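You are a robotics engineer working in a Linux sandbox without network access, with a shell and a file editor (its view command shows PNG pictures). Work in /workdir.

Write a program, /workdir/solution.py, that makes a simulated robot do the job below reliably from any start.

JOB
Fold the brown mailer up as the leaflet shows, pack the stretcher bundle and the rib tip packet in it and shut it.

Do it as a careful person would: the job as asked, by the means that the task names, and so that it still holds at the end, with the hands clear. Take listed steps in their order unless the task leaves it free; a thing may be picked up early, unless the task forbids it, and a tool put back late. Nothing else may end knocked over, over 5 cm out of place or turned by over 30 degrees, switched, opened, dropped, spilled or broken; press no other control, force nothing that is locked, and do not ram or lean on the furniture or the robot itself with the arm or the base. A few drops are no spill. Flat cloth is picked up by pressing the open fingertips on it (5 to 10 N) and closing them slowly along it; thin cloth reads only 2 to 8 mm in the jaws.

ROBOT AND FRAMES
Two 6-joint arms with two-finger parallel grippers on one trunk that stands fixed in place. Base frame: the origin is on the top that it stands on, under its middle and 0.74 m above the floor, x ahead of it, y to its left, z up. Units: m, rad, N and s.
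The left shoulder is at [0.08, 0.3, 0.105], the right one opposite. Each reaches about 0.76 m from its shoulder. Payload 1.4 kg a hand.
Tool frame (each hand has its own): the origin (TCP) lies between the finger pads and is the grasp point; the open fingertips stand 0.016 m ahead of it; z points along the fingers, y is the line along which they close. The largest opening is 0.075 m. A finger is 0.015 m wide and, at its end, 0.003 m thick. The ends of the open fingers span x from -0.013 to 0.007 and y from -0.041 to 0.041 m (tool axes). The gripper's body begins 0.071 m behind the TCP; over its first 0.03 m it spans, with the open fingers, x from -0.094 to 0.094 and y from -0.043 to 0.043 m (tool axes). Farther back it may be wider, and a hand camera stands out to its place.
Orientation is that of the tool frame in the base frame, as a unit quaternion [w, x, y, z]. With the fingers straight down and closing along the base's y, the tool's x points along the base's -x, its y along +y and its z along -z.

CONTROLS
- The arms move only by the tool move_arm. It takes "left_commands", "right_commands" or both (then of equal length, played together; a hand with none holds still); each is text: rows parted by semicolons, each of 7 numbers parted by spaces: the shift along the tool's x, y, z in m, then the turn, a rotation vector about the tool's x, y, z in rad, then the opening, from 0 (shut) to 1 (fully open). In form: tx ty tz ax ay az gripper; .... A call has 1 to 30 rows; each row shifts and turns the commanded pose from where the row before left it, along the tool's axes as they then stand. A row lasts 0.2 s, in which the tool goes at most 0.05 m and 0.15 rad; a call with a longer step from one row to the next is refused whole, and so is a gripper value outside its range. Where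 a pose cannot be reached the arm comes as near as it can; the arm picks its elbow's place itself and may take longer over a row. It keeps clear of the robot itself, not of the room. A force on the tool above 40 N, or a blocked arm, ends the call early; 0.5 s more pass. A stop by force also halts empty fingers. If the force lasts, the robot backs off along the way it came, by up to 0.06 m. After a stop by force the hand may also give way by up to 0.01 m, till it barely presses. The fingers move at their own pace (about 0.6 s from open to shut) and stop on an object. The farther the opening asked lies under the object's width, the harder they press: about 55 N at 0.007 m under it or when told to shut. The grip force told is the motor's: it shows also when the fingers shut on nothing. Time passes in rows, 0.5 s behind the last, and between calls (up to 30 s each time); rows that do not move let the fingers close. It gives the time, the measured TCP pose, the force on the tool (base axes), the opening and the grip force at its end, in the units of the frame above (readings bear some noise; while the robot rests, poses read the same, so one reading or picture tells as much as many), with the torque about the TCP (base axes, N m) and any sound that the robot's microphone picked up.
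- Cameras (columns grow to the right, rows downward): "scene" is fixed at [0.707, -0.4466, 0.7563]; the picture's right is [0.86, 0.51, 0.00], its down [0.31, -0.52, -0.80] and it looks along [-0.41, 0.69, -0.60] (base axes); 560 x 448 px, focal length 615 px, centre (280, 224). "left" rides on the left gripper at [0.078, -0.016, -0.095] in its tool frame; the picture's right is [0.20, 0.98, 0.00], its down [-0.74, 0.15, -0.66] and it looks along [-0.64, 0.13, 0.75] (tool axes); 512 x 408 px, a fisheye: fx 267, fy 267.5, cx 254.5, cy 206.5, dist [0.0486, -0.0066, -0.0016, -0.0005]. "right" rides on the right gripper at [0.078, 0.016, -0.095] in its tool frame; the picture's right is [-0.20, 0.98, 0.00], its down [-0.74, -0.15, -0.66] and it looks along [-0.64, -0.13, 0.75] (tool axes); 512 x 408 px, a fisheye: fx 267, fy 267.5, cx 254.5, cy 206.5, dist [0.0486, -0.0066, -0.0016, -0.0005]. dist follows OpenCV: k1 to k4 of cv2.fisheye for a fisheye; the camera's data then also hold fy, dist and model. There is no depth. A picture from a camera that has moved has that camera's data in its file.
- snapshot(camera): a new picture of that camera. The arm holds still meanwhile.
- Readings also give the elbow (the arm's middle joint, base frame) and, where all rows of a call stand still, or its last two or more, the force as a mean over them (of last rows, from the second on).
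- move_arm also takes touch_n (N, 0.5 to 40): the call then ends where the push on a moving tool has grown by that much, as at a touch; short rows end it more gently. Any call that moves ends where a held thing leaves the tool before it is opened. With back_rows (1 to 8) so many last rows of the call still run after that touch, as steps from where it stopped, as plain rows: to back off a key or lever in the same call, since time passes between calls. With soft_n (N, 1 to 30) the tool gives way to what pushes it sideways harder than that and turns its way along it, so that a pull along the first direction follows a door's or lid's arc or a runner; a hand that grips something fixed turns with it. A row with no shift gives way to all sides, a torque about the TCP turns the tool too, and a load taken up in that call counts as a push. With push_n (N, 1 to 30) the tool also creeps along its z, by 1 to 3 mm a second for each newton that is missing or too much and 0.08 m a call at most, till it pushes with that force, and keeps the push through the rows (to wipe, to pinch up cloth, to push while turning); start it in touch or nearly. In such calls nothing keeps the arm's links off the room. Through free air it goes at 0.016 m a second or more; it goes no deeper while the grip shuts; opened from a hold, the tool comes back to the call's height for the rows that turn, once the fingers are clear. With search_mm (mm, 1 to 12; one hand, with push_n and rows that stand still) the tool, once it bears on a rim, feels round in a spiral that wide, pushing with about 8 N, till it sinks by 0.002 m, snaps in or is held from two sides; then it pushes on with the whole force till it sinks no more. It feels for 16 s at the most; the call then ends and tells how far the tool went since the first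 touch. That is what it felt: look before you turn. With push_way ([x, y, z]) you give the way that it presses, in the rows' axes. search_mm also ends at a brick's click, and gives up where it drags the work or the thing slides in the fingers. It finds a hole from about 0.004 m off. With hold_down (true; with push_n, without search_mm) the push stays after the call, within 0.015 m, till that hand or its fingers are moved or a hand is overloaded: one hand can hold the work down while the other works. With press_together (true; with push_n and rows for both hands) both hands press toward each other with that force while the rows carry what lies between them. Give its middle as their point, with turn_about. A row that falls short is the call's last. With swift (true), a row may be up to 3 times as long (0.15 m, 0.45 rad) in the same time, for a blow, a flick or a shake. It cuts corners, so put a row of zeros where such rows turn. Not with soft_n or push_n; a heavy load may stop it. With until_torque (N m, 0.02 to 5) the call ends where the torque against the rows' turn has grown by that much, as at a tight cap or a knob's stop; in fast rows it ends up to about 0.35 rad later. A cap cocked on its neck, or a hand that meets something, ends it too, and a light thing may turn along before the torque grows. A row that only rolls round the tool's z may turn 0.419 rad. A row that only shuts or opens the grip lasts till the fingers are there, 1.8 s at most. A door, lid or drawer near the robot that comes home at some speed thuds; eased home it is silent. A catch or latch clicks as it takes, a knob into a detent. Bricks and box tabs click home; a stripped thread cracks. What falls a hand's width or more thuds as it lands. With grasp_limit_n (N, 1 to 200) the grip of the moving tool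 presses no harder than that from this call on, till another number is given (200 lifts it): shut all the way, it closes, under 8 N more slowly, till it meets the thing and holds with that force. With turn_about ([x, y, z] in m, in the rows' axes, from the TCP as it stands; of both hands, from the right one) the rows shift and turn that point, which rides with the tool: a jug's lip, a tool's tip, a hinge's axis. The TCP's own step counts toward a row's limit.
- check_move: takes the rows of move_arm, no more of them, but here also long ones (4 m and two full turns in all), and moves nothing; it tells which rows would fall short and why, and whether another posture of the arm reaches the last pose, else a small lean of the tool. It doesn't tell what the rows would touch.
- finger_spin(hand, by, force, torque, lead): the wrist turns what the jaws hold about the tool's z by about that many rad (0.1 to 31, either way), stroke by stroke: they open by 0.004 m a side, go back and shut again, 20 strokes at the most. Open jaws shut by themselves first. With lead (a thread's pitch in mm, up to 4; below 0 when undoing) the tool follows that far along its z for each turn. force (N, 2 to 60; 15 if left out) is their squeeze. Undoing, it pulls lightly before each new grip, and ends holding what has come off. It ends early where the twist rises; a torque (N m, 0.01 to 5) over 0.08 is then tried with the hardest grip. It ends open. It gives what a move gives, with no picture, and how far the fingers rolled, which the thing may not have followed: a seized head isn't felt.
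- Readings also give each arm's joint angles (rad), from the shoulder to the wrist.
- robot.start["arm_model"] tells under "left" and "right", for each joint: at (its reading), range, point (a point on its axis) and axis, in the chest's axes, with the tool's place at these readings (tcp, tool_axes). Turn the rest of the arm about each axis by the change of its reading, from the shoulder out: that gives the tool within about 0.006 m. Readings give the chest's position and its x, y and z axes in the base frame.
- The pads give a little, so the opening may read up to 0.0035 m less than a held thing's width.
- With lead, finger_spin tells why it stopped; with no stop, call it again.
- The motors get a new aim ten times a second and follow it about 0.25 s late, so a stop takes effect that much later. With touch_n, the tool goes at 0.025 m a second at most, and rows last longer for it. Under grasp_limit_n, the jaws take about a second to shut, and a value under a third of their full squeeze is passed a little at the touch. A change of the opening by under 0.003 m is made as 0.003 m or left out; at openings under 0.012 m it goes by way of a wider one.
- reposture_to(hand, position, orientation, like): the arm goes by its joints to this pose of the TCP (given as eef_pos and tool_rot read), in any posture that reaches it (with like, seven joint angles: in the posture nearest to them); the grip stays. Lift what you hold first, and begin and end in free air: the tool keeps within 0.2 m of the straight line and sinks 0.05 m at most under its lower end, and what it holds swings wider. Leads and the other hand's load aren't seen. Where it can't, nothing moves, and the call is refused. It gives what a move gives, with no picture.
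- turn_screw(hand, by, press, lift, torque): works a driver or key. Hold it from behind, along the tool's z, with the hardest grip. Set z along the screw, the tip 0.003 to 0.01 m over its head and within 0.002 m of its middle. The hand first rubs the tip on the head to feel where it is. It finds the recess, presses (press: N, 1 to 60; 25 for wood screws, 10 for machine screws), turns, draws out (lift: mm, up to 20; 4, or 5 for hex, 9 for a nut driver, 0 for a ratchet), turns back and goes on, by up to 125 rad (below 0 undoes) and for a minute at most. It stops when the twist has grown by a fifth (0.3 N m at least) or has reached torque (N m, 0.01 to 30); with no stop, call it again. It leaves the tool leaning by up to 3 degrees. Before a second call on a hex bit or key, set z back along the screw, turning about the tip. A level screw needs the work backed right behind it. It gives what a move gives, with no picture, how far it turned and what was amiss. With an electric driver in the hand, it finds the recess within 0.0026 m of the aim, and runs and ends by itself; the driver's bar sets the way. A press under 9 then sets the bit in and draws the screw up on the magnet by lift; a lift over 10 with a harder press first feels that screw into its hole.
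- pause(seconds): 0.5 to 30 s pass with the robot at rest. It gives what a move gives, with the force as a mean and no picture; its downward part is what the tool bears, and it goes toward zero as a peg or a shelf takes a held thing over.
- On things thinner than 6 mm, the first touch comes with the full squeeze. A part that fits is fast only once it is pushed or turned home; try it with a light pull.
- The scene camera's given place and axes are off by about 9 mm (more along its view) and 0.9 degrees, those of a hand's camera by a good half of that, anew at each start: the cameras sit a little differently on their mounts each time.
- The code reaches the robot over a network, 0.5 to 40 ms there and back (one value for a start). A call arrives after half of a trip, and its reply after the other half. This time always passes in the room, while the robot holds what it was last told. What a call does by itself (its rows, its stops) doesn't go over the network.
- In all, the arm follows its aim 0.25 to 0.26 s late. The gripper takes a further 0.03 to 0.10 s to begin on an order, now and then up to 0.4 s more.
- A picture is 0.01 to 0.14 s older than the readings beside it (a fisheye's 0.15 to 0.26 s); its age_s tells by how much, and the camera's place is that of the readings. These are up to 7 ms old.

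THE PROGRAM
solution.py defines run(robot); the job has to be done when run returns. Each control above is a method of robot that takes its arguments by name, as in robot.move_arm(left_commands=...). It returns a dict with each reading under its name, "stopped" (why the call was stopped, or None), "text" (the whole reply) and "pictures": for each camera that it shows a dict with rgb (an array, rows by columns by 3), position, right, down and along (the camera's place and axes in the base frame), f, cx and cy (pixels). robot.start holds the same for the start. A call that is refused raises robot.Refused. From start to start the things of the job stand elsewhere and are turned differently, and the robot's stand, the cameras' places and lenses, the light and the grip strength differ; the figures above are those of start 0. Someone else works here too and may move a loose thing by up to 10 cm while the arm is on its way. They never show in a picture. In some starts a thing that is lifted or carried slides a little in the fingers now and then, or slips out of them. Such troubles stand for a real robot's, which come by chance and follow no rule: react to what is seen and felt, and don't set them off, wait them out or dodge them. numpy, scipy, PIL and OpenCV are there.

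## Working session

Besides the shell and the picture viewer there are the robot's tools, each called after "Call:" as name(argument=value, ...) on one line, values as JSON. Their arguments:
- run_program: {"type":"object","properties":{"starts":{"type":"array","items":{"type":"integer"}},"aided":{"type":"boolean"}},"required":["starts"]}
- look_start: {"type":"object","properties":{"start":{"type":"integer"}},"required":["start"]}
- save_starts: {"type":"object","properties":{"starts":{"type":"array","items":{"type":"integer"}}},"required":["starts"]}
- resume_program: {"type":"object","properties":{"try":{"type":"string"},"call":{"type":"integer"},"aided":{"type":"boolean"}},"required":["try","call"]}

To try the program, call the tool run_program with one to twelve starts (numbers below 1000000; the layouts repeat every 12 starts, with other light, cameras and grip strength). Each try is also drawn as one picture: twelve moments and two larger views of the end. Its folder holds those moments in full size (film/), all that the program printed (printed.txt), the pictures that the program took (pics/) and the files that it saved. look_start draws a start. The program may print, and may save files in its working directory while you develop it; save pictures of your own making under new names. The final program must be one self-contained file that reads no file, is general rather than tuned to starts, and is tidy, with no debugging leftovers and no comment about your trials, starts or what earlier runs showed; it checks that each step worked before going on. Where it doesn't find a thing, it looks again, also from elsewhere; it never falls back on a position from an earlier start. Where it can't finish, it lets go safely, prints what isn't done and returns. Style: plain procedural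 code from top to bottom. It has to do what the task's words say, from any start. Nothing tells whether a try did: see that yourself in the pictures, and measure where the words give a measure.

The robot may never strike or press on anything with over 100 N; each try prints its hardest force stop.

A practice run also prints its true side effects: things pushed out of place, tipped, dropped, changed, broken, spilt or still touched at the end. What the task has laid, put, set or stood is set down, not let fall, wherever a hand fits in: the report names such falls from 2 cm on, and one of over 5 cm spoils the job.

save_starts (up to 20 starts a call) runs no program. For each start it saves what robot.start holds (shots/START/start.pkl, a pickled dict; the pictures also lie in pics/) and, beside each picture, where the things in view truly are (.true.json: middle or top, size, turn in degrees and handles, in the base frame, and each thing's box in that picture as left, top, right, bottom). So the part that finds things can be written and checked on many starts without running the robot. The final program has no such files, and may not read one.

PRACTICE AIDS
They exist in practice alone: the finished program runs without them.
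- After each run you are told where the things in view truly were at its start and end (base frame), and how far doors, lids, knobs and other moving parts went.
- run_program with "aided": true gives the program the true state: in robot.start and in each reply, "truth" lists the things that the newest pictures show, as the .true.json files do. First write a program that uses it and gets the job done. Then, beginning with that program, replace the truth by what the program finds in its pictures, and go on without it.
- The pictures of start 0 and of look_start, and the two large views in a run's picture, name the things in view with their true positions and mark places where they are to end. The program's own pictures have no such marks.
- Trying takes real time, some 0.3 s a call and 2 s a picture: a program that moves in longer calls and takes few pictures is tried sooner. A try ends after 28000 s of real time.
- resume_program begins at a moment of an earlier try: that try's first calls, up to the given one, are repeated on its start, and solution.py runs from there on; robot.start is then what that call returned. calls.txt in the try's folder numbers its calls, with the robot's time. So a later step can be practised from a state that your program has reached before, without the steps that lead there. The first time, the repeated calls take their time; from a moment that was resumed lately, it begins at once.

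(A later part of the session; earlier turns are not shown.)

```bash
cd /workdir && cat src/20_box.py src/30_see.py
```

```text
# ---------------------------------------------------------------- the mailer's shape
# Its frame: the origin under the middle of the bottom, x toward the front wall, z up. Sizes in mm.

CARD = 0.003
Panel = namedtuple('Panel', 'parent point axis outline')


def cut_panels():
    ear = [(55.5, 97.3), (114, 97.3), (114, 100), (111.5, 126), (96, 145.3), (59, 145.3), (55.5, 141)]
    notch = [(116.5 - 11 * cosd(a), 11 * sind(a)) for a in range(-90, 91, 30)]
    tuck = [(-222, 86.5), (-262, 86.5), (-271, 84), (-277.5, 77.5), (-280, 68.5)]
    wing = [(-218, 89.4), (-120, 89.4), (-123, 108), (-132, 125), (-146, 138), (-164, 145), (-198, 145)]

    def oblong(x0, x1, y0, y1):
        return [(x0, y0), (x1, y0), (x1, y1), (x0, y1)]

    def mirrored(outline, x, y):
        return [(x * a, y * b) for a, b in outline[::x * y]]

    cuts = {'bottom': (None, (0, 0), Z, oblong(-54, 54, -100.7, 100.7)),
            'front': ('bottom', (54, 0), -Y, [(54, 97.3), (54, -97.3), (116.5, -97.3)] + notch + [(116.5, 97.3)]),
            'back': ('bottom', (-54, 0), Y, oblong(-117, -54, -97.3, 97.3)),
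            'lid': ('back', (-117, 0), Y, oblong(-222, -117, -89.4, 89.4)),
            'tuck': ('lid', (-222, 0), Y, tuck + mirrored(tuck, 1, -1))}
    for h, s in SIDE.items():
        for name, parent, y, outline in (('front ear', 'front', 97.3, ear),
                                         ('back ear', 'back', 97.3, mirrored(ear, -1, 1)),
                                         ('outer', 'bottom', 100.7, oblong(-54, 54, 100.7, 163.7)),
                                         ('top', h + ' outer', 163.7, oblong(-54, 54, 163.7, 170.7)),
                                         ('inner', h + ' top', 170.7, oblong(-50, 50, 170.7, 231)),
                                         ('wing', 'lid', 89.4, wing)):
            cuts[h + ' ' + name] = (parent, (0, s * y), s * X, mirrored(outline, 1, s))
    return {name: Panel(parent, V(*point, 500 * CARD) / 1000, axis, np.array(outline) / 1000)
            for name, (parent, point, axis, outline) in cuts.items()}


PANELS = cut_panels()


def panel_poses(box, folds):
    """Each panel's turn and shift out of the flat blank's frame, for a box pose and fold angles in degrees."""
    poses = {}
    for name, panel in PANELS.items():
        p, R = poses.get(panel.parent, box)
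        fold = turned(panel.axis * rad(folds.get(name, 0)))
        poses[name] = p + R @ (panel.point - fold @ panel.point), R @ fold
    return poses


def inside(outline, points):
    a, b = outline[:, None], np.roll(outline, -1, 0)[:, None]
    x, y = points[:, 0], points[:, 1]
    cross = a[..., 0] + (y - a[..., 1]) * (b[..., 0] - a[..., 0]) / (b[..., 1] - a[..., 1] + 1e-12)
    return (((a[..., 1] > y) != (b[..., 1] > y)) & (x < cross)).sum(0) % 2 == 1


def rim_points(step=0.004):
    """Points along every panel's rim: the panel's number, the place and the way outward."""
    found = []
    for k, panel in enumerate(PANELS.values()):
        for a, b in zip(panel.outline, np.roll(panel.outline, -1, 0)):
            n, (u, v) = max(1, int(np.linalg.norm(b - a) / step)), unit(b - a)
            found += [(k, [*(a + (b - a) * (i + 0.5) / n), CARD / 2], [v, -u, 0]) for i in range(n)]
    return [np.array(column) for column in zip(*found)]


RIM_PANEL, RIM_POINT, RIM_OUT = rim_points()


def first_hit(poses, eye, rays):
    """The number of the panel that each ray meets first (-1: none), and how far away."""
    nearest, which = np.full(len(rays), 9.0), np.full(len(rays), -1)
    for k, (name, (p, R)) in enumerate(poses.items()):
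        o, d = (eye - p) @ R, rays @ R
        s = (CARD / 2 - o[2]) / np.where(np.abs(d[:, 2]) < 1e-9, 1e-9, d[:, 2])
        hit = (s > 0) & (s < nearest) & inside(PANELS[name].outline, o[:2] + s[:, None] * d[:, :2])
        nearest[hit], which[hit] = s[hit], k
    return which, nearest


def things_in_the_way():
    """Balls that cover the mailer and the goods that still lie on their board."""
    found = [np.zeros((1, 4))]
    if G.box:
        for name, (p, R) in panel_poses(G.box, G.folds).items():
            outline = PANELS[name].outline
            x, y = (np.linspace(a + 0.003, b - 0.003, 2 + int((b - a) / 0.015)) for a, b in zip(outline.min(0), outline.max(0)))
            grid = np.stack(np.meshgrid(x, y, CARD / 2), -1).reshape(-1, 3)
            grid = grid[inside(outline, grid)]
            found.append(np.column_stack([p + grid @ R.T, np.full(len(grid), 0.005)]))
    return np.vstack(found)


def placed(h, x, y, heading):
    """A pose of the mailer on the table, written for work with the right hand."""
    return for_hand(h, V(x, y, 0), Rz(rad(heading)))


def on_box(h, point, R, grip=None, force=ZERO, torque=ZERO, tip=ZERO, box=None):
    """The aim that puts the tool's point `tip` at a point (mm) of the mailer's frame, written for the right hand."""
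    p, B = G.box if box is None else box
    M = np.diag([1.0, -SIDE[h], 1.0])
    point, R = for_hand(h, np.asarray(point, float) / 1000 - R @ tip, R)
    return Aim(p + B @ point, B @ R, grip, B @ M @ force, -SIDE[h] * B @ M @ torque)


# ---------------------------------------------------------------- seeing

def project(view, points):
    """Pixel places of points in the base frame."""
    cam = view.camera
    x, y, z = np.moveaxis((points - view.p) @ view.R, -1, 0)
    if 'dist' not in cam:
        z = np.maximum(z, 1e-3)
        return np.stack([cam['cx'] + cam['f'] * x / z, cam['cy'] + cam['f'] * y / z], -1)
    r = np.hypot(x, y) + 1e-12
    angle = np.arctan2(r, z)
    bent = angle * np.polyval([*cam['dist'][::-1], 1], np.minimum(angle, 1.45) ** 2) + 10 * (angle > 1.45)
    return np.stack([cam['cx'] + cam['f'] * bent * x / r, cam['cy'] + cam['fy'] * bent * y / r], -1)


def sample(image, pixels):
    pixels = pixels.astype(np.float32)
    return cv2.remap(image, pixels[..., 0], pixels[..., 1], cv2.INTER_LINEAR, borderValue=0)


def view_of(camera, pose=None):
    """A picture with its camera's place; without a pose, the one that the robot tells."""
    p, R = pose or (np.array(camera['position']), np.column_stack([camera['right'], camera['down'], camera['along']]))
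    return SimpleNamespace(camera=camera, p=p, R=R, rgb=cv2.GaussianBlur(camera['rgb'].astype(np.float32), (0, 0), 0.7))


def look(name):
    camera = G.robot.snapshot(camera=name)['pictures'][name]
    if name == 'scene':
        return view_of(camera, G.scene)
    (p, R), (shift, turn) = tool(name), G.mount[name]
    return view_of(camera, (p + R @ shift, R @ turn))


def redness(rgb):
    """Above zero for card, below for the green table."""
    return (rgb[..., 0] - rgb[..., 1]) / (rgb.sum(-1) + 30)


def from_above(view, height=0.0, cell=0.0025):
    """The picture redrawn as a map of a level plane, and each of its cells' places."""
    x, y = np.meshgrid(np.arange(-0.2, 0.65, cell), np.arange(-0.8, 0.85, cell), indexing='ij')
    points = np.stack([x, y, np.full_like(x, height)], -1)
    return sample(view.rgb, project(view, points)), points


FINGER_RIM = np.array([(7, 15, -33), (7, 6.6, -14), (7, 3.7, 1), (7, 2.4, 9), (6, 1.9, 14.5), (5, 1.2, 15.9),
                       (4, 0.3, 15.6), (-4, 0, 15.3), (-9.5, 0, 11), (-13, 0, 6.8), (-21, 0, -3), (-30, 0, -15.5)]) / 1000


def find_mount(h, camera):
    """Where a hand's camera sits in its tool frame, from the outline of the open fingers."""
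    view = view_of(camera)
    p, R = read_pose(h)
    p0, R0 = view.p, view.R = R.T @ (view.p - p), R.T @ view.R
    light = view.rgb.max(2) + 15
    points, ahead, sides = [], [], []
    for s in (-1, 1):
        rim = FINGER_RIM * [1, s, 1] + [0, s * width(h) / 2, 0]
        for a, b in zip(rim[:-1], rim[1:]):
            n = int(np.clip(np.linalg.norm(b - a) / 0.003, 2, 5))
            points += [a + (b - a) * (i + 0.5) / n for i in range(n)]
            ahead += [1e-4 * unit(b - a)] * n
            sides += [[s]] * n
    points = np.array(points)
    out = unit(project(view, points + ahead) - project(view, points))[:, ::-1] * [-1, 1] * sides
    grid = np.arange(-0.012, 0.0121, 0.001)
    shifts = np.stack(np.meshgrid(grid, grid, 1.5 * grid[::3]), -1).reshape(-1, 3) @ R0.T
    pixels = project(view, points - shifts[:, None])
    contrast = np.log((sample(light, pixels + 2 * out) + 1) / (sample(light, pixels - 2 * out) + 1))
    change = np.r_[shifts[np.clip(contrast, -0.1, 0.35).mean(1).argmax()], ZERO]

    def seen(change):
        view.p, view.R = p0 + change[:3], turned(change[3:]) @ R0
        return project(view, points)

    for span in (4, 3, 2, 2):
        pixels, steps = seen(change), np.arange(-span - 1, span + 1.01, 0.25)
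        profile = sample(light, pixels[:, None] + steps[:, None] * out[:, None])
        rise = profile[:, 8:] - profile[:, :-8]
        edge, clear = pixels + steps[4:-4][rise.argmax(1), None] * out, rise.max(1) > 8
        change = least_squares(lambda c: np.r_[softened(((seen(c) - edge) * out).sum(1)[clear], 0.7),
                                               c[:3] / 0.005, c[3:] / 0.003], change, x_scale=0.001).x
    seen(change)
    return view.p, view.R


def softened(errors, scale):
    """Errors whose squares grow only slowly beyond `scale`."""
    return np.sign(errors) * scale * np.sqrt(np.log1p((errors / scale) ** 2))


def find_table_edge(view):
    rgb, points = from_above(view)
    green = (redness(rgb) < -0.04) & (rgb[..., 1] > rgb[..., 2])
    rows = np.nonzero(green.sum(1) > 15)[0]
    if not len(rows):
        raise Failed('the table is not in view')
    return points[rows.max(), 0, 0]


def search_blank(view, headings=range(0, 360, 3), near=None):
    """The flat blank's pose, to a few mm, and how well it fits (1 at best)."""
    cell = 0.005
    rgb, points = from_above(view, cell=cell)
    red = redness(rgb)
    score = cv2.copyMakeBorder((red > 0.03).astype(np.float32) - (red < -0.03), 64, 64, 64, 64, cv2.BORDER_CONSTANT)
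    best = (-2, None)
    for heading in headings:
        shape = np.zeros((129, 129), np.uint8)
        for panel in PANELS.values():
            corners = (panel.outline @ Rz(rad(heading))[:2, :2].T / cell + 64)[:, ::-1]
            cv2.fillPoly(shape, [np.round(corners * 16).astype(np.int32)], 1, shift=4)
        pattern = 2.0 * shape - cv2.dilate(shape, np.ones((11, 11), np.uint8))
        fits = cv2.matchTemplate(score, pattern.astype(np.float32), cv2.TM_CCORR) / np.abs(pattern).sum()
        if near is not None:
            fits[np.linalg.norm(points - near, axis=-1) > 0.08] = -1
        if fits.max() > best[0]:
            best = fits.max(), (points[np.unravel_index(fits.argmax(), fits.shape)], Rz(rad(heading)))
    return best[1], best[0]


def rim_in_room(poses, index):
    p, R = (np.array(column)[RIM_PANEL[index]] for column in zip(*poses.values()))
    return np.einsum('nij,nj->ni', R, RIM_POINT[index]) + p, np.einsum('nij,nj->ni', R, RIM_OUT[index]), R[:, :, 2]


def trace_outline(view, poses, span):
    """Where the mailer's outline against the table shows, within `span` pixels of where it is expected.

    Gives the rim points' numbers, their steps to the card's corner, the pixels found and the ways outward."""
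    points, out, normal = rim_in_room(poses, slice(None))
    away = unit(np.cross(np.cross(normal, out), points - view.p))
    away *= np.sign((away * out).sum(1))[:, None]
    corner = np.sign((away * normal).sum(1))[:, None] * normal * CARD / 2
    points = points + corner
    free = np.ones(len(points), bool)
    for gap in (0.001, 0.005):
        free &= first_hit(poses, view.p, unit(points + gap * away - view.p))[0] < 0
    index = np.nonzero(free)[0]
    points, away = points[index], away[index]
    pixels = project(view, points)
    along = unit(project(view, points + 0.001 * np.cross(away, unit(points - view.p))) - pixels)
    across = along[:, ::-1] * [-1, 1]
    across *= np.sign(((project(view, points + 0.001 * away) - pixels) * across).sum(1))[:, None]
    steps = np.arange(-span - 3, span + 3.01, 0.5)
    profile = sample(view.rgb, pixels[:, None] + steps[:, None] * across[:, None])
    red, light = redness(profile), np.log(profile[..., 0] + 10)
    drop = (light[:, 4:-8] - light[:, 8:-4]) * ((red[:, :-12] > 0.03) & (red[:, 12:] < -0.03))
    peak = drop.argmax(1)
    good = (drop.max(1) > 0.15) & (peak > 0) & (peak < drop.shape[1] - 1)
    a, b, c = (drop[good, peak[good] + k] for k in (-1, 0, 1))
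    offset = steps[6:-6][peak[good]] + 0.5 * np.clip(0.5 * (a - c) / (a - 2 * b + c - 1e-9), -0.5, 0.5)
    return index[good], corner[index[good]], pixels[good] + offset[:, None] * across[good], across[good]


def hangs_on(name, hinge):
    return name is not None and (name == hinge or hangs_on(PANELS[name].parent, hinge))


ON_TABLE = V(0.03, 0.03, 0.001, 0.004, 0.004, 0.2)      # how far a pose may be off: m and rad
ANYWHERE = V(0.02, 0.02, 0.02, 0.08, 0.08, 0.08)


def fit_mailer(views, box, folds, doubt=ON_TABLE, loose={}, spans=(16, 10, 6, 4, 3)):
    """Refine the mailer's pose, and the folds named in `loose` (with their doubt in degrees), on its outline."""
    prior = np.diag(9 / np.r_[doubt, rad(list(loose.values()))] ** 2)
    swings = np.array([[hangs_on(name, hinge) for hinge in loose] for name in PANELS], float)
    change = np.zeros(len(prior))

    def state():
        return ((box[0] + change[:3], turned(change[3:6]) @ box[1]),
                {**folds, **{name: folds.get(name, 0) + deg(a) for name, a in zip(loose, change[6:])}})

    for span in spans:
        traces = [trace_outline(view, panel_poses(*state()), span) for view in views]
        for _ in range(3):
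            poses, slopes, errors = panel_poses(*state()), [], []
            for view, (index, corner, edge, across) in zip(views, traces):
                points = rim_in_room(poses, index)[0] + corner
                pixels = project(view, points)
                slope = np.column_stack([((project(view, points + 1e-5 * e) - pixels) * across).sum(1) / 1e-5
                                         for e in np.eye(3)])
                columns = [slope, np.cross(points - poses['bottom'][0], slope)]
                for k, name in enumerate(loose):
                    p, R = poses[name]
                    motion = np.cross(R @ PANELS[name].axis, points - p - R @ PANELS[name].point)
                    columns.append(((slope * motion).sum(1) * swings[RIM_PANEL[index], k])[:, None])
                slopes.append(np.hstack(columns))
                errors.append(((pixels - edge) * across).sum(1))
            slopes, errors = np.vstack(slopes), np.concatenate(errors)
            weighed = slopes.T / (1 + (errors / max(0.7, span / 4)) ** 2)
            change -= np.linalg.solve(weighed @ slopes + prior, weighed @ errors + prior @ change)
    box, folds = state()
    return SimpleNamespace(box=box, folds=folds, support=int((np.abs(errors) < 1.2).sum()), traced=len(errors),
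                           spread=np.linalg.inv(weighed @ slopes + prior))


def observe(loose={}, doubt=ON_TABLE, cameras=('scene',)):
    """Bring the mailer's pose and folds up to date."""
    found = fit_mailer([look(name) for name in cameras], G.box, G.folds, doubt, loose)
    if found.support < 50:
        raise Failed('the mailer is not where it should be')
    G.box, G.folds = found.box, found.folds


def find_blank(view, doubt=ON_TABLE):
    box, quality = search_blank(view)
    found = fit_mailer([view], box, {}, doubt, spans=(8, 6, 4, 3, 2))
    if quality < 0.35 or found.support < 60:
        raise Failed('the flat mailer is not in view')
    return found.box
```

```bash
cd /workdir && cat src/40_start.py src/50_walls.py
```

```text
# ---------------------------------------------------------------- getting ready

def heading_of(R):
    return deg(np.arctan2(R[1, 0], R[0, 0]))


def gap_between(a, b):
    """How far apart two poses of the mailer are: m and degrees."""
    return np.linalg.norm(a[0] - b[0]), deg(np.linalg.norm(turn_of(a[1].T @ b[1])))


def wake(robot):
    G.robot, G.reply, G.heard = robot, robot.start, ''
    G.scene, G.edge, G.box, G.folds = None, 0.5, None, {}
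    G.offset = {h: np.zeros(6) for h in SIDE}
    G.grip = {h: 1.0 for h in SIDE}
    G.command = {h: read_pose(h) for h in SIDE}
    G.aim = {h: Aim(*read_pose(h)) for h in SIDE}
    G.mount = {h: find_mount(h, robot.start['pictures'][h]) for h in SIDE}
    for h in SIDE:
        anchor(h, parked(h))


def in_sight(h, aim, points):
    """Which points a hand's camera would show from an aim, clear of its own gripper."""
    shift, turn = G.mount[h]
    view = SimpleNamespace(camera=G.robot.start['pictures'][h], p=aim.p + aim.R @ shift, R=aim.R @ turn)
    u, v = project(view, points).T
    return (np.abs(u - 256) < 235) & (v > 15) & (v < 300) & ((v < 200) | (np.abs(u - 256) < 70) | (np.abs(u - 256) > 160))


def survey_aims(h, box, count=6):
    """Poses from which a hand's camera sees much of the blank's outline, in postures as unlike as can be."""
    points, out, _ = rim_in_room(panel_poses(box, {}), slice(None))
    beside = points + 0.005 * out
    outline = points[(first_hit(panel_poses(box, {}), box[0] + Z, unit(beside - box[0] - Z))[0] < 0)
                     & (beside[:, 0] < G.edge - 0.02)]
    random, found = np.random.default_rng(0), []
    for _ in range(2500):
        p = V(random.uniform(0.19, 0.38), box[0][1] + random.uniform(-0.2, 0.2), random.uniform(0.08, 0.14))
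        aim = Aim(p, downward(random.uniform(0, 360), random.uniform(0, 35), random.uniform(0, 360)))
        q = ik(h, aim.p, aim.R)[0]
        joints, axes, _, _ = links(h, q)
        if joints[4, 0] > 0.17 and abs(q[0]) < 1.15 and room(h, aim) > 0.035:
            effect = np.hstack([np.cross(axes, p - joints) / 0.0015, axes / 0.007])
            found.append((in_sight(h, aim, outline).sum(), aim, effect @ effect.T))
    found = sorted(found, key=lambda f: -f[0])[:max(count, len(found) // 4)]
    known, aims = np.eye(6), []
    while found and len(aims) < count:
        _, aim, gain = found.pop(int(np.argmax([np.linalg.slogdet(known + f[2])[1] - sum(
            1 / (0.1 + np.linalg.norm(turn_of(f[1].R.T @ a.R))) for a in aims) for f in found])))
        known = known + gain
        aims.append(aim)
    return aims


def sighting(h, found):
    """A hand's joint readings, the mailer's pose in its tool frame, and the weights for that pose's errors."""
    (p, R), (c, B) = tool(h), found.box
    lever = np.eye(6)
    lever[:3, 3:] = np.cross(np.eye(3), c - p).T
    spread = 16 * found.spread[:6, :6] + lever @ np.diag([0.0015] * 3 + [0.008] * 3) ** 2 @ lever.T
    return h, read_joints(h), R.T @ (c - p), R.T @ B, np.linalg.inv(np.linalg.cholesky(spread))


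def survey(box):
    """Look at the blank with both hands."""
    sightings = []
    for h in SIDE:
        for aim in survey_aims(h, box):
            swing(h, aim)
            G.reply = G.robot.pause(seconds=0.5)
            view = look(h)
            guess = search_blank(view, heading_of(box[1]) + np.arange(-9, 10, 3), box[0])[0]
            found = fit_mailer([view], guess, {}, ANYWHERE, spans=(30, 24, 16, 10, 6, 4, 3, 3))
            if found.support > max(60, 0.7 * found.traced):
                sightings.append(sighting(h, found))
        swing(h, parked(h))
    return sightings


def agree(sightings, box, doubt=0.02):
    """The blank's pose and the joints' offsets with which all sightings agree best."""
    def unpacked(x):
        return (box[0] + V(x[0], x[1], 0), Rz(x[2]) @ box[1]), {'left': x[3:9], 'right': x[9:15]}

    def errors(x):
        (c, B), offset = unpacked(x)
        found = [x[:3] / doubt, x[3:] / 0.03]
        for h, q, point, axes, weights in sightings:
            p, R = fk(h, q + offset[h])
            found.append(softened(weights @ np.r_[p + R @ point - c, turn_of(R @ axes @ B.T)], 3))
        return np.concatenate(found)

    return unpacked(least_squares(errors, np.zeros(15), x_scale=0.01).x)


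def calibrate():
    """Find the joints' offsets, the blank's pose and the scene camera's."""
    for _ in range(4):
        G.scene = None
        view = look('scene')
        before, G.edge = find_blank(view, ANYWHERE), find_table_edge(view)
        level = before[0] * [1, 1, 0], Rz(rad(heading_of(before[1])))
        sightings = survey(level)
        view = look('scene')
        after = find_blank(view, ANYWHERE)
        shift, turn = gap_between(before, after)
        if shift < 0.004 and turn < 1 and all(sum(s[0] == h for s in sightings) >= 3 for h in SIDE):
            break
    else:
        raise Failed('the hands could not see the blank lying still')
    G.box, G.offset = agree(sightings, level)
    G.aim = {h: Aim(*fk(h, ik(h, *G.command[h])[0] + G.offset[h])) for h in SIDE}
    turn = G.box[1] @ after[1].T
    G.scene = view.p, view.R = G.box[0] + turn @ (view.p - after[0]), turn @ view.R
    G.edge = find_table_edge(view)
    G.first = 'right' if G.box[0][1] > 0 else 'left'


# ---------------------------------------------------------------- the front and back walls

def spring(angle):
    """The moment (N m) that bends a long crease to this angle for the first time."""
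    return 0.004 * angle + 0.04 * (angle > 0)


def resting(angle):
    """The angle that a crease springs back to."""
    return max(0.0, 0.6 * (angle - 8))


def blend(a, b, t):
    """A pose of the mailer on the way from one to another."""
    return between(Aim(*a), Aim(*b), float(np.clip(t, 0, 1)))[:2]


PRESS_POINTS = np.array([(x, s * y, 3) for s in (-1, 1) for x, y in
                         ((0, 200), (0, 133), (0, 75), (-35, 85), (85, 75), (-85, 75), (-85, 30), (82, 120), (-82, 120),
                          (-170, 65), (-178, 113))]) / 1000


def pressing(point, R, box):
    return Aim(box[0] + box[1] @ point - R @ TIP, R, 0.0)


def drag_holds(target):
    """For each hand a place to press on the blank and a turn of the tool that leave room all the way to a target."""
    boxes = [blend(G.box, target, t) for t in (0, 0.5, 1)]
    turns = [downward(heading, lean, toward) for heading in range(0, 360, 45)
             for lean, toward in ((0, 0), (20, 0), (20, 70), (20, -70), (15, 140), (15, -140))]
    holds = {h: [] for h in SIDE}
    for point in PRESS_POINTS:
        if max((c + B @ point)[0] for c, B in boxes) < G.edge - 0.025:
            for h in SIDE:
                found = []
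                for R in turns:
                    aims = [pressing(point, R, box) for box in boxes]
                    spare = room(h, shifted(aims[0], 0.04 * Z))
                    if spare > 0.03:
                        found.append((min(spare, *(room(h, aim) for aim in aims + [shifted(aims[2], 0.04 * Z)])), point, R, aims))
                holds[h] += [f for f in sorted(found, key=lambda f: -f[0])[:6] if f[0] > 0.03]
    best = (0, None)
    for left in holds['left']:
        for right in holds['right']:
            span = np.linalg.norm(left[1] - right[1])
            worth = min(left[0], right[0], 0.07) + min(span, 0.3) / 5
            if span > 0.18 and worth > best[0] and all(apart(a, b) > 0.035 for a, b in zip(left[3], right[3])):
                best = worth, {'left': left[1:3], 'right': right[1:3]}
    return best[1]


def drag(holds, target, push=7.0):
    """Press on the flat blank with both hands and slide it to a target."""
    for h in SIDE:
        swing(h, shifted(pressing(*holds[h], G.box), 0.04 * Z))
    move(0.01, **{h: [pressing(*holds[h], G.box)._replace(force=-push * Z)] for h in SIDE})
    st('pressed', *SIDE)
    rub = {h: 0.6 * push * unit(pressing(*holds[h], target).p - G.aim[h].p) for h in SIDE}
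    for t in (0.3, 0.6, 0.85, 1, 1):
        aims = {h: pressing(*holds[h], blend(G.box, target, t)) for h in SIDE}
        move(0.012, **{h: [aims[h]._replace(force=rub[h] - push * Z)] for h in SIDE})
        st('drag', *SIDE)
        for h in SIDE:
            rub[h] = np.clip(rub[h] + 150 * (aims[h].p - tool(h)[0]) * [1, 1, 0], -10, 10)
    move(0.01, **{h: [aims[h]._replace(force=-push * Z / 2), shifted(aims[h], 0.04 * Z)] for h in SIDE})
    for h in SIDE:
        swing(h, parked(h))


def drag_to_edge():
    """Slide the blank until a corner of its front wall stands out over the table's edge."""
    goal = placed(G.first, G.edge - 0.04, 0.14, np.interp(G.edge, (0.3, 0.43), (-43, -52)))
    for attempt in range(7):
        shift, turn = gap_between(G.box, goal)
        print('drag', round(shift, 3), round(turn, 1))
        if shift < 0.012 and turn < 3.5:
            return
        for target in (blend(G.box, goal, share) for share in (1, 0.6, 0.3)):
            holds = drag_holds(target)
            if holds:
                drag(holds, target)
                break
        G.box = find_blank(look('scene'))
    raise Failed('the blank could not be brought to the edge of the table')


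def on_front(h, angle, y, lean, grip=None, depth=44, press=0.0, moment=0.0, box=None):
    """The aim that pinches the front wall, standing at `angle`, `depth` mm from its crease."""
    up, inward = V(cosd(angle), 0, sind(angle)), V(-sind(angle), 0, cosd(angle))
    R = frame(sind(lean) * Y - cosd(lean) * up, inward)
    torque = np.cross(-depth / 1000 * up, -press * Z) - moment * Y
    return on_box(h, V(54, y, 1.5) + depth * up, R, grip, -press * Z, torque, box=box)


def fold_front():
    h = G.first
    pinch = on_front(h, 0, 60, 38, 0.45)
    pinch = pinch._replace(R=pinch.R @ Rz(rad(-4) * SIDE[h]))
    swing(h, shifted(backed(pinch, 0.05), 0.1 * Z))
    go(h, backed(pinch, 0.05), pinch, step=0.02)
    st('at edge', h)
    set_grip(h, 0)
    st('pinched', h)
    home = placed(h, min(0.28, G.edge - 0.04), 0.14, 0)
    for part in (range(5, 45, 5), range(45, 100, 5), range(100, 151, 5)):
        go(h, *(on_front(h, a, 60, 38, press=2 + spring(a) / 0.1, moment=spring(a), box=blend(G.box, home, (a - 40) / 70))
                for a in part), step=0.02)
        st('fold', h)
    G.box = home
    go(h, *(on_front(h, a, 60, 38, press=(a - 80) / 10, moment=(a - 85) / 100) for a in range(145, 84, -10)), step=0.02)
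    leave(h)
    G.folds['front'] = 80
    observe({'front': 15})


def on_back_ear(h, angle, grip=None, press=0.0, moment=0.0, box=None):
    """The aim that pinches the hand's own back ear, and the wing beside it, with the back wall at `angle`."""
    up, outward = V(-cosd(angle), 0, sind(angle)), V(-sind(angle), 0, -cosd(angle))
    bent = turned(-rad(np.interp(angle, (115, 150), (0, 14))) * up)
    R = bent @ frame(sind(57) * Y - cosd(57) * up, outward)
    torque = np.cross(0.035 * Y - 0.046 * up, -press * Z) + moment * Y
    return on_box(h, V(-54, -97, 1.5) + 46 * up - 23 * bent @ Y, R, grip, -press * Z, torque, box=box)


def take_front(h, y, lean):
    """Pinch the standing front wall as a handle."""
    pinch = on_front(h, G.folds['front'], y, lean, 0.5)
    swing(h, backed(pinch, 0.07))
    go(h, pinch, step=0.02)
    set_grip(h, 0)
    st('front taken', h)


def leave(h, distance=0.06):
    """Stop pressing, let go, draw back and park."""
    slack = G.aim[h]._replace(force=ZERO, torque=ZERO)
    go(h, slack, slack, slack._replace(grip=0.45))
    go(h, slack, backed(slack, distance), step=0.025)
    swing(h, parked(h))


def rolled(h, box, angle, pivot):
    """The mailer with a hand's own side lifted, turned about a line `pivot` mm beyond its middle."""
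    point, R = for_hand(h, pivot / 1000 * Y, Rx(-rad(angle)))
    return box[0] + box[1] @ (point - R @ point), box[1] @ R


def work_place():
    return placed(G.first, min(0.29, G.edge - 0.025), 0.125, 8)


def tilt_blank():
    """Tip the blank by its front wall, so that the other hand can get at the back ear."""
    h, g = G.first, OTHER[G.first]
    take_front(g, 0, 25)
    way = [rolled(h, blend(G.box, placed(h, 0.315, 0.135, 12), t), 25 * t, 141) for t in np.linspace(0.2, 1, 5)]
    go(g, *(on_front(g, G.folds['front'], 0, 25, box=box) for box in way), step=0.015)
    st('raised', g)
    G.box = way[-1]
    observe({'front': 10, 'back': 4, g + ' outer': 15}, ANYWHERE)


def fold_back():
    h, g = G.first, OTHER[G.first]
    pinch = on_back_ear(h, G.folds['back'], 0.5)
    swing(h, backed(pinch, 0.06))
    look(h)
    go(h, pinch, step=0.015)
    st('at ear', h)
    set_grip(h, 0)
    st('pinched', h)
    home = work_place()
    way = [(t, blend(G.box, home, t)) for t in np.linspace(0.2, 1, 5)]
    move(0.015, **{h: [on_back_ear(h, 55 * t, None, 2 * t, spring(55 * t), box) for t, box in way],
                   g: [on_front(g, 80, 0, 25, press=3 * t ** 3, box=box) for t, box in way]})
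    st('down', h, g)
    G.box = home
    go(h, on_back_ear(h, 55, None, 6, spring(55)))
    leave(g)
    st('alone', h)
    for part in (range(60, 105, 5), range(105, 156, 5)):
        go(h, *(on_back_ear(h, a, None, 3 + spring(a) / 0.1, spring(a)) for a in part), step=0.02)
        st('fold', h)
        look('scene')
    go(h, *(on_back_ear(h, a, press=(a - 80) / 10, moment=(a - 85) / 100) for a in range(145, 84, -10)), step=0.02)
    leave(h)
    G.folds['back'] = 80
    observe({'back': 15, 'lid': 10})
```

```bash
cd /workdir && cat src/60_sides.py src/80_lid.py
```

```text
# ---------------------------------------------------------------- the side walls

def pointing(heading, elevation, roll):
    """Tool axes with the fingers pointing down at `elevation` toward a heading, their broad side `roll` right of up."""
    z = V(cosd(elevation) * cosd(heading), cosd(elevation) * sind(heading), -sind(elevation))
    right = V(sind(heading), -cosd(heading), 0)
    return frame(z, np.cross(cosd(roll) * np.cross(right, z) + sind(roll) * right, z))


def ear_way(h, wall):
    """The aims with which the shut fingertips push an ear round its crease, nearly flat against its wall."""
    s, height = (1, 28) if wall == 'front' else (-1, 23)
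    R = pointing(78, 40, 0) if s > 0 else pointing(140, 54, -155)
    hinge = V(s * (54 + height / np.tan(rad(G.folds[wall]))), -97.3, height)
    aims = []
    for angle, radius in ((-26, 42), (0, 35), (30, 34), (60, 34), (90, 34), (115, 34), (140, 34), (158, 34), (172, 34)):
        out, ahead = V(-s * sind(angle), -cosd(angle), 0), V(-s * cosd(angle), sind(angle), 0)
        aims.append(on_box(h, hinge + radius * out - 4 * ahead, R, 0.0, 8.5 * spring(max(angle, 0)) * ahead, tip=TIP))
    return aims


def holding(g, box=None, press=8.0, angle=None):
    """The aim of the hand that holds the front wall upright."""
    return on_front(g, angle or G.held, -50, 35, press=press, box=box)


def slide(g, box):
    """Slide the mailer to a place by its front wall and hold it down there."""
    go(g, holding(g, press=0), *(holding(g, blend(G.box, box, t), 0) for t in (0.33, 0.67, 1)), holding(g, box), step=0.02)
    G.box, G.folds['front'] = box, G.held
    observe({'back': 10})


def fold_ear(h, wall):
    way = ear_way(h, wall)
    clear = G.box[1] @ V(0, 0.07 * SIDE[h], 0.025)
    swing(h, shifted(way[0], clear))
    go(h, way[0], step=0.02)
    st('at ear', h)
    go(h, *way[1:5], step=0.01)
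    st('ear', h)
    go(h, *way[5:], step=0.01)
    st('ear', h)
    square = way[4]._replace(force=ZERO)
    go(h, way[6]._replace(force=way[6].force / 2), square, shifted(square, clear), step=0.015)
    G.folds[h + ' ' + wall + ' ear'] = 85
    observe({h + ' ' + wall + ' ear': 15, 'back': 10})


# The inner fingertip's way round a side flap: its x, y and z and the opening (mm), the fingers' elevation and
# their tilt toward the front wall (degrees), and the push along y and z (N).
SCOOP = ((6, -245, 22, 0, 30, 0, 0, 0), (6, -197, 18, 0, 30, 0, 0, 0), (6, -180, 68, 0, 30, 0, 1, 1),
         (6, -160, 85, 20, 32, 0, 1, 1), (6, -145, 93, 42, 35, 0, 1, 0.5), (6, -128, 98, 62, 39, 0, 1.2, 0.5),
         (6, -100, 100, 62, 46, 0, 1.5, 0), (6, -76, 95, 62, 48, 0, 1.5, -1), (6, -64, 87, 56, 50, 0, 0.5, -1.5),
         (6, -62, 75, 50, 62, 0, 0.5, -2))
ROLL = ((8, -180, 88, 62, 68, 18, 0, 0), (8, -145, 90, 62, 64, 18, 0.5, 0), (8, -112, 100, 62, 56, 18, 1.2, 0),
        (8, -76, 95, 62, 52, 18, 1.5, -1), (8, -64, 86, 55, 52, 18, 0.5, -1.5), (8, -62, 73, 48, 65, 18, 0.5, -2),
        (6, -62, 55, 43, 80, 16, 0.5, -3), (4, -64, 38, 40, 90, 12, 0, -2), (3, -68, 27, 35, 90, 10, 0, -1),
        (3, -81, 26, 22, 90, 10, 0, 0), (3, -96, 27, 0, 90, 10, 0, 0))


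def roll_aim(h, x, y, z, opening, elevation, tilt, *push):
    R = Ry(rad(tilt)) @ pointing(np.interp(elevation, (40, 60), (85, 90)), elevation, 90)
    return on_box(h, (x, y, z), R, opening / 75, V(0, *push), tip=TIP + opening / 2000 * Y)


def raise_side(h):
    """Get under the side flap, stand the outer wall up and begin to curl the rest over."""
    g = OTHER[h]
    way = [roll_aim(h, *point) for point in SCOOP]
    swing(h, shifted(way[0], 0.05 * Z))
    go(g, holding(g, press=0), holding(g, rolled(h, G.box, 17, 141 if h == G.first else 101), 0.5), step=0.015)
    st('rolled', g)
    go(h, *way[:2], step=0.015)
    go(g, holding(g), step=0.015)
    st('level', h, g)
    go(h, *way[2:6], step=0.015)
    move(0.012, **{h: way[6:8], g: [holding(g, angle=84), holding(g, angle=88)]})
    st('up', h)
    go(h, *way[8:], step=0.012)
    st('curl', h)
    away = roll_aim(h, 6, -200, 100, 62, 50, 0, 0, 0)
    go(h, *way[8:5:-1], away, step=0.015)
    swing(h, parked(h))
    G.folds.update({h + ' outer': 46, h + ' top': 32, h + ' inner': 4})
    observe({h + ' outer': 15, h + ' top': 15})


def tip_on_box(h):
    """Where the middle between the fingertips is in the mailer's frame (mm), written for the right hand."""
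    (p, R), (c, B) = tool(h), G.box
    return for_hand(h, 1000 * B.T @ (p + R @ TIP - c), R)[0]


def seat_tabs(h):
    """Squeeze the inner wall upright and rub it down, so that its tabs catch. Gives the wall's place."""
    set_grip(h, 0)
    st('squeezed', h)
    wall, aim = tip_on_box(h)[1], G.aim[h]
    set_grip(h, 0, grasp_limit_n=13)
    go(h, aim._replace(force=-30 * Z), aim._replace(force=-30 * Z), step=0.005)
    st('rubbed', h)
    go(h, aim._replace(force=-8 * Z), step=0.01)
    set_grip(h, 10.6 / 75, grasp_limit_n=200)
    st('eased', h)
    set_grip(h, 0.3)
    st('opened', h)
    go(h, roll_aim(h, 6, wall + 12, 88, 24, 90, 10, 0, 0), step=0.02)
    return wall


def press_top(h, wall):
    """Press on the wall's top until the tabs click."""
    def on_top(y, z, push=0):
        return on_box(h, (8, y, z), pointing(90, 90, 30), 0.0, -push * Z, tip=TIP)

    y = wall + 0.5
    go(h, on_top(y, 88), on_top(y, 74), step=0.02)
    y += wall + 0.5 - tip_on_box(h)[1]
    go(h, on_top(y, 74), on_top(y, 61), step=0.005)
    st('touch', h)
    G.heard = ''
    for push in (20, 28, 35):
        go(h, on_top(y, 63, push), on_top(y, 63, push), step=0.005)
        st('press', h)
        if 'click' in G.heard:
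            break
    go(h, on_top(y, 63), on_top(y, 95), step=0.02)
    return 'click' in G.heard


def close_side(h):
    """Roll the inner wall over the ears and lock it."""
    way = [roll_aim(h, *point) for point in ROLL]
    swing(h, backed(way[0], 0.03))
    go(h, *way[:4], step=0.015)
    go(h, *way[4:], step=0.01)
    print(press_top(h, seat_tabs(h)))


def on_far_ear(h, angle, grip=None, press=0.0):
    """The aim that pinches the hand's own back ear from above, with the back wall at `angle`."""
    up, inward = V(-cosd(angle), 0, sind(angle)), V(sind(angle), 0, cosd(angle))
    R = frame(sind(39) * Y - cosd(39) * up, inward)
    return on_box(h, V(-54, -126, 1.5) + 44 * up, R, grip, -press * Z, np.cross(0.035 * Y - 0.042 * up, -press * Z))


def square_back():
    """Hold the back wall upright, so that its ear lets the first side wall click home."""
    g = OTHER[G.first]
    box = placed(g, min(0.28, G.edge - 0.04), -0.035, 27)
    go(g, *(holding(g, blend(G.box, box, t), 0, 88) for t in (0, 0.25, 0.5, 0.75, 1)), step=0.02)
    G.box, G.folds['front'] = box, 81
    leave(g)
    observe({'back': 15, 'lid': 5})
    pinch = on_far_ear(g, G.folds['back'], 0.5)
    swing(g, backed(pinch, 0.06))
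    go(g, pinch, step=0.015)
    st('at ear', g)
    set_grip(g, 0)
    go(g, *(on_far_ear(g, a, press=6) for a in np.linspace(G.folds['back'], 87, 4)), step=0.015)
    st('square', g)
    G.folds['back'] = 85
    observe({'back': 5})


def side_place(h, heading):
    return placed(h, min(0.26, G.edge - 0.08), 0.09 if h == G.first else 0.03, heading)


def hold_first():
    g = OTHER[G.first]
    take_front(g, -50, 35)
    G.held = 80
    slide(g, side_place(G.first, 10))
# ---------------------------------------------------------------- the lid

def on_lid(h, grip=None, press=0.0):
    """The aim that pinches the upright lid across its flat wing."""
    return on_box(h, (-54, -62, 116), pointing(90, 42, 180), grip, -press * Z, tip=TIP)


def by_front_finger(h, point, opening, R, push=ZERO):
    """The aim that puts the fingertip nearer to the front wall at a point (mm)."""
    return on_box(h, point, R, opening / 75, push, tip=TIP + np.sign(R[0, 1]) * opening / 2000 * Y)


def tuck_way(h):
    """One finger pushes the tuck flap over; not far, since its spring is to hold the lid shut."""
    aims = []
    for angle, opening in ((-30, 45), (0, 45), (25, 55), (50, 66), (75, 70), (102, 70)):
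        out, ahead = V(sind(angle), 0, cosd(angle)), V(cosd(angle), 0, -sind(angle))
        push = np.interp(angle, (0, 25, 75, 102), (0, 4, 4, 2)) * ahead
        aims.append(by_front_finger(h, V(-54, -35, 169.5) + 43 * out, opening, pointing(90, 52, 0), push))
    return aims


def wing_way(h):
    """The same for a wing."""
    aims = []
    for angle, opening in ((-28, 40), (0, 40), (25, 50), (50, 60), (75, 66), (100, 62), (120, 50), (140, 35), (160, 19), (175, 0)):
        out, ahead = V(sind(angle), -cosd(angle), 0), V(cosd(angle), sind(angle), 0)
        push = 12 * spring(max(angle, 0)) * ahead * [angle < 130, 1, 1]
        aims.append(by_front_finger(h, V(-54, -89.4, 114) + 40 * out - 3 * ahead, opening, pointing(90, 42, 180), push))
    return aims


def lid_point(lid, y, reach):
    """A point on the lid's outside, `reach` mm from its hinge."""
    return V(-54, y, 64.5) + Ry(rad(lid)) @ V(-1.5, 0, reach)


def astride(h, lid, opening, tilt, push=0.0, reach=69):
    """The aim with the rear fingertip on the lid's outside and the other one beyond the tuck flap's crease."""
    R = Ry(rad(tilt)) @ pointing(90, 47, 0)
    return on_box(h, lid_point(lid, -15, reach), R, opening / 75, -push * Z, tip=TIP - np.sign(R[0, 1]) * opening / 2000 * Y)


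def on_lid_top(h, lid, push=0.0):
    """The aim with the shut fingertips on the lid: out of the other hand's way at first, steeper as it shuts."""
    R = pointing(90, np.interp(lid, (70, 90), (40, 75)), 0)
    return on_box(h, lid_point(lid, -55, 86), R, 0.0, -push * Z, tip=TIP)


def lid_place(h, heading):
    return placed(h, min(0.27, G.edge - 0.055), 0.0, heading)


def fold_tuck(h):
    g = OTHER[h]
    pinch = on_lid(g, 0.45)
    swing(g, backed(pinch, 0.085))
    go(g, pinch, step=0.02)
    set_grip(g, 0)
    go(g, on_lid(g, press=8))
    st('lid held', g)
    way = tuck_way(h)
    swing(h, shifted(way[0], 0.055 * Z))
    go(h, way[0], step=0.02)
    follow(h, way[1:])
    go(h, *(aim._replace(force=ZERO) for aim in (way[4], way[3], backed(way[3], 0.02))), step=0.015)
    swing(h, parked(h))
    leave(g, 0.085)
    G.folds['tuck'] = 65
    observe({'tuck': 10, 'lid': 10})


def fold_wing(h):
    way = wing_way(h)
    clear = G.box[1] @ V(0, 0.045 * SIDE[h], 0.005)
    swing(h, shifted(way[0], clear))
    go(h, way[0], step=0.02)
    st('behind', h)
    go(h, *way[1:4], step=0.01)
    st('wing', h)
    go(h, *way[4:7], step=0.01)
    st('wing', h)
    go(h, *way[7:], step=0.006)
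    st('flat', h)
    go(h, *(aim._replace(force=aim.force / 4) for aim in way[-2:3:-1]), shifted(way[4]._replace(force=ZERO), clear), step=0.015)
    swing(h, parked(h))
    G.folds[h + ' wing'] = 92
    observe({h + ' wing': 10, 'lid': 10})


def lower_lid(h):
    """Take lid and tuck flap between the fingertips, bend the flap in and bring its end down behind the front wall."""
    start = G.folds['lid']
    first = astride(h, start - 3, 54, start - 30, reach=84)
    swing(h, shifted(first, 0.04 * G.box[1] @ Ry(rad(start - 20)) @ Z))
    go(h, first, step=0.015)
    way = [astride(h, start + 3, 49, start - 28), astride(h, start + 8, 42, start - 24)]
    way += [astride(h, lid, 40, lid - 31, np.interp(lid, (30, 68), (0, 4))) for lid in np.linspace(start + 14, 68, 7)]
    go(h, *way, step=0.008)
    st('lowered', h)
    for _ in range(4):
        lag = (tool(h)[0] - G.aim[h].p)[2]
        if lag < 0.001:
            break
        go(h, G.aim[h]._replace(force=np.maximum(G.aim[h].force - (0.6 + 300 * lag) * Z, -11)))
        st('more', h)


def press_lid(h):
    """Take the lid over from the other hand and press it home."""
    g = OTHER[h]
    swing(h, shifted(on_lid_top(h, 68), 0.04 * Z))
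    go(h, on_lid_top(h, 69, 2), step=0.01)
    st('held', g, h)
    go(g, astride(g, 66, 44, 25), astride(g, 60, 54, 10), astride(g, 50, 68, 0), shifted(astride(g, 50, 68, 0), 0.03 * Z), step=0.012)
    st('alone', g, h)
    swing(g, parked(g))
    for lid, push in ((78, 2), (90, 4), (90, 10)):
        go(h, on_lid_top(h, lid, push), step=0.006)
        st('top %d %d' % (lid, push), h)
        if (tool(h)[0] - G.aim[h].p)[2] > 0.01:
            break
    go(h, on_lid_top(h, lid), on_lid_top(h, 70), on_lid_top(h, 45), shifted(on_lid_top(h, 45), 0.02 * Z), step=0.01)
    swing(h, parked(h))
```

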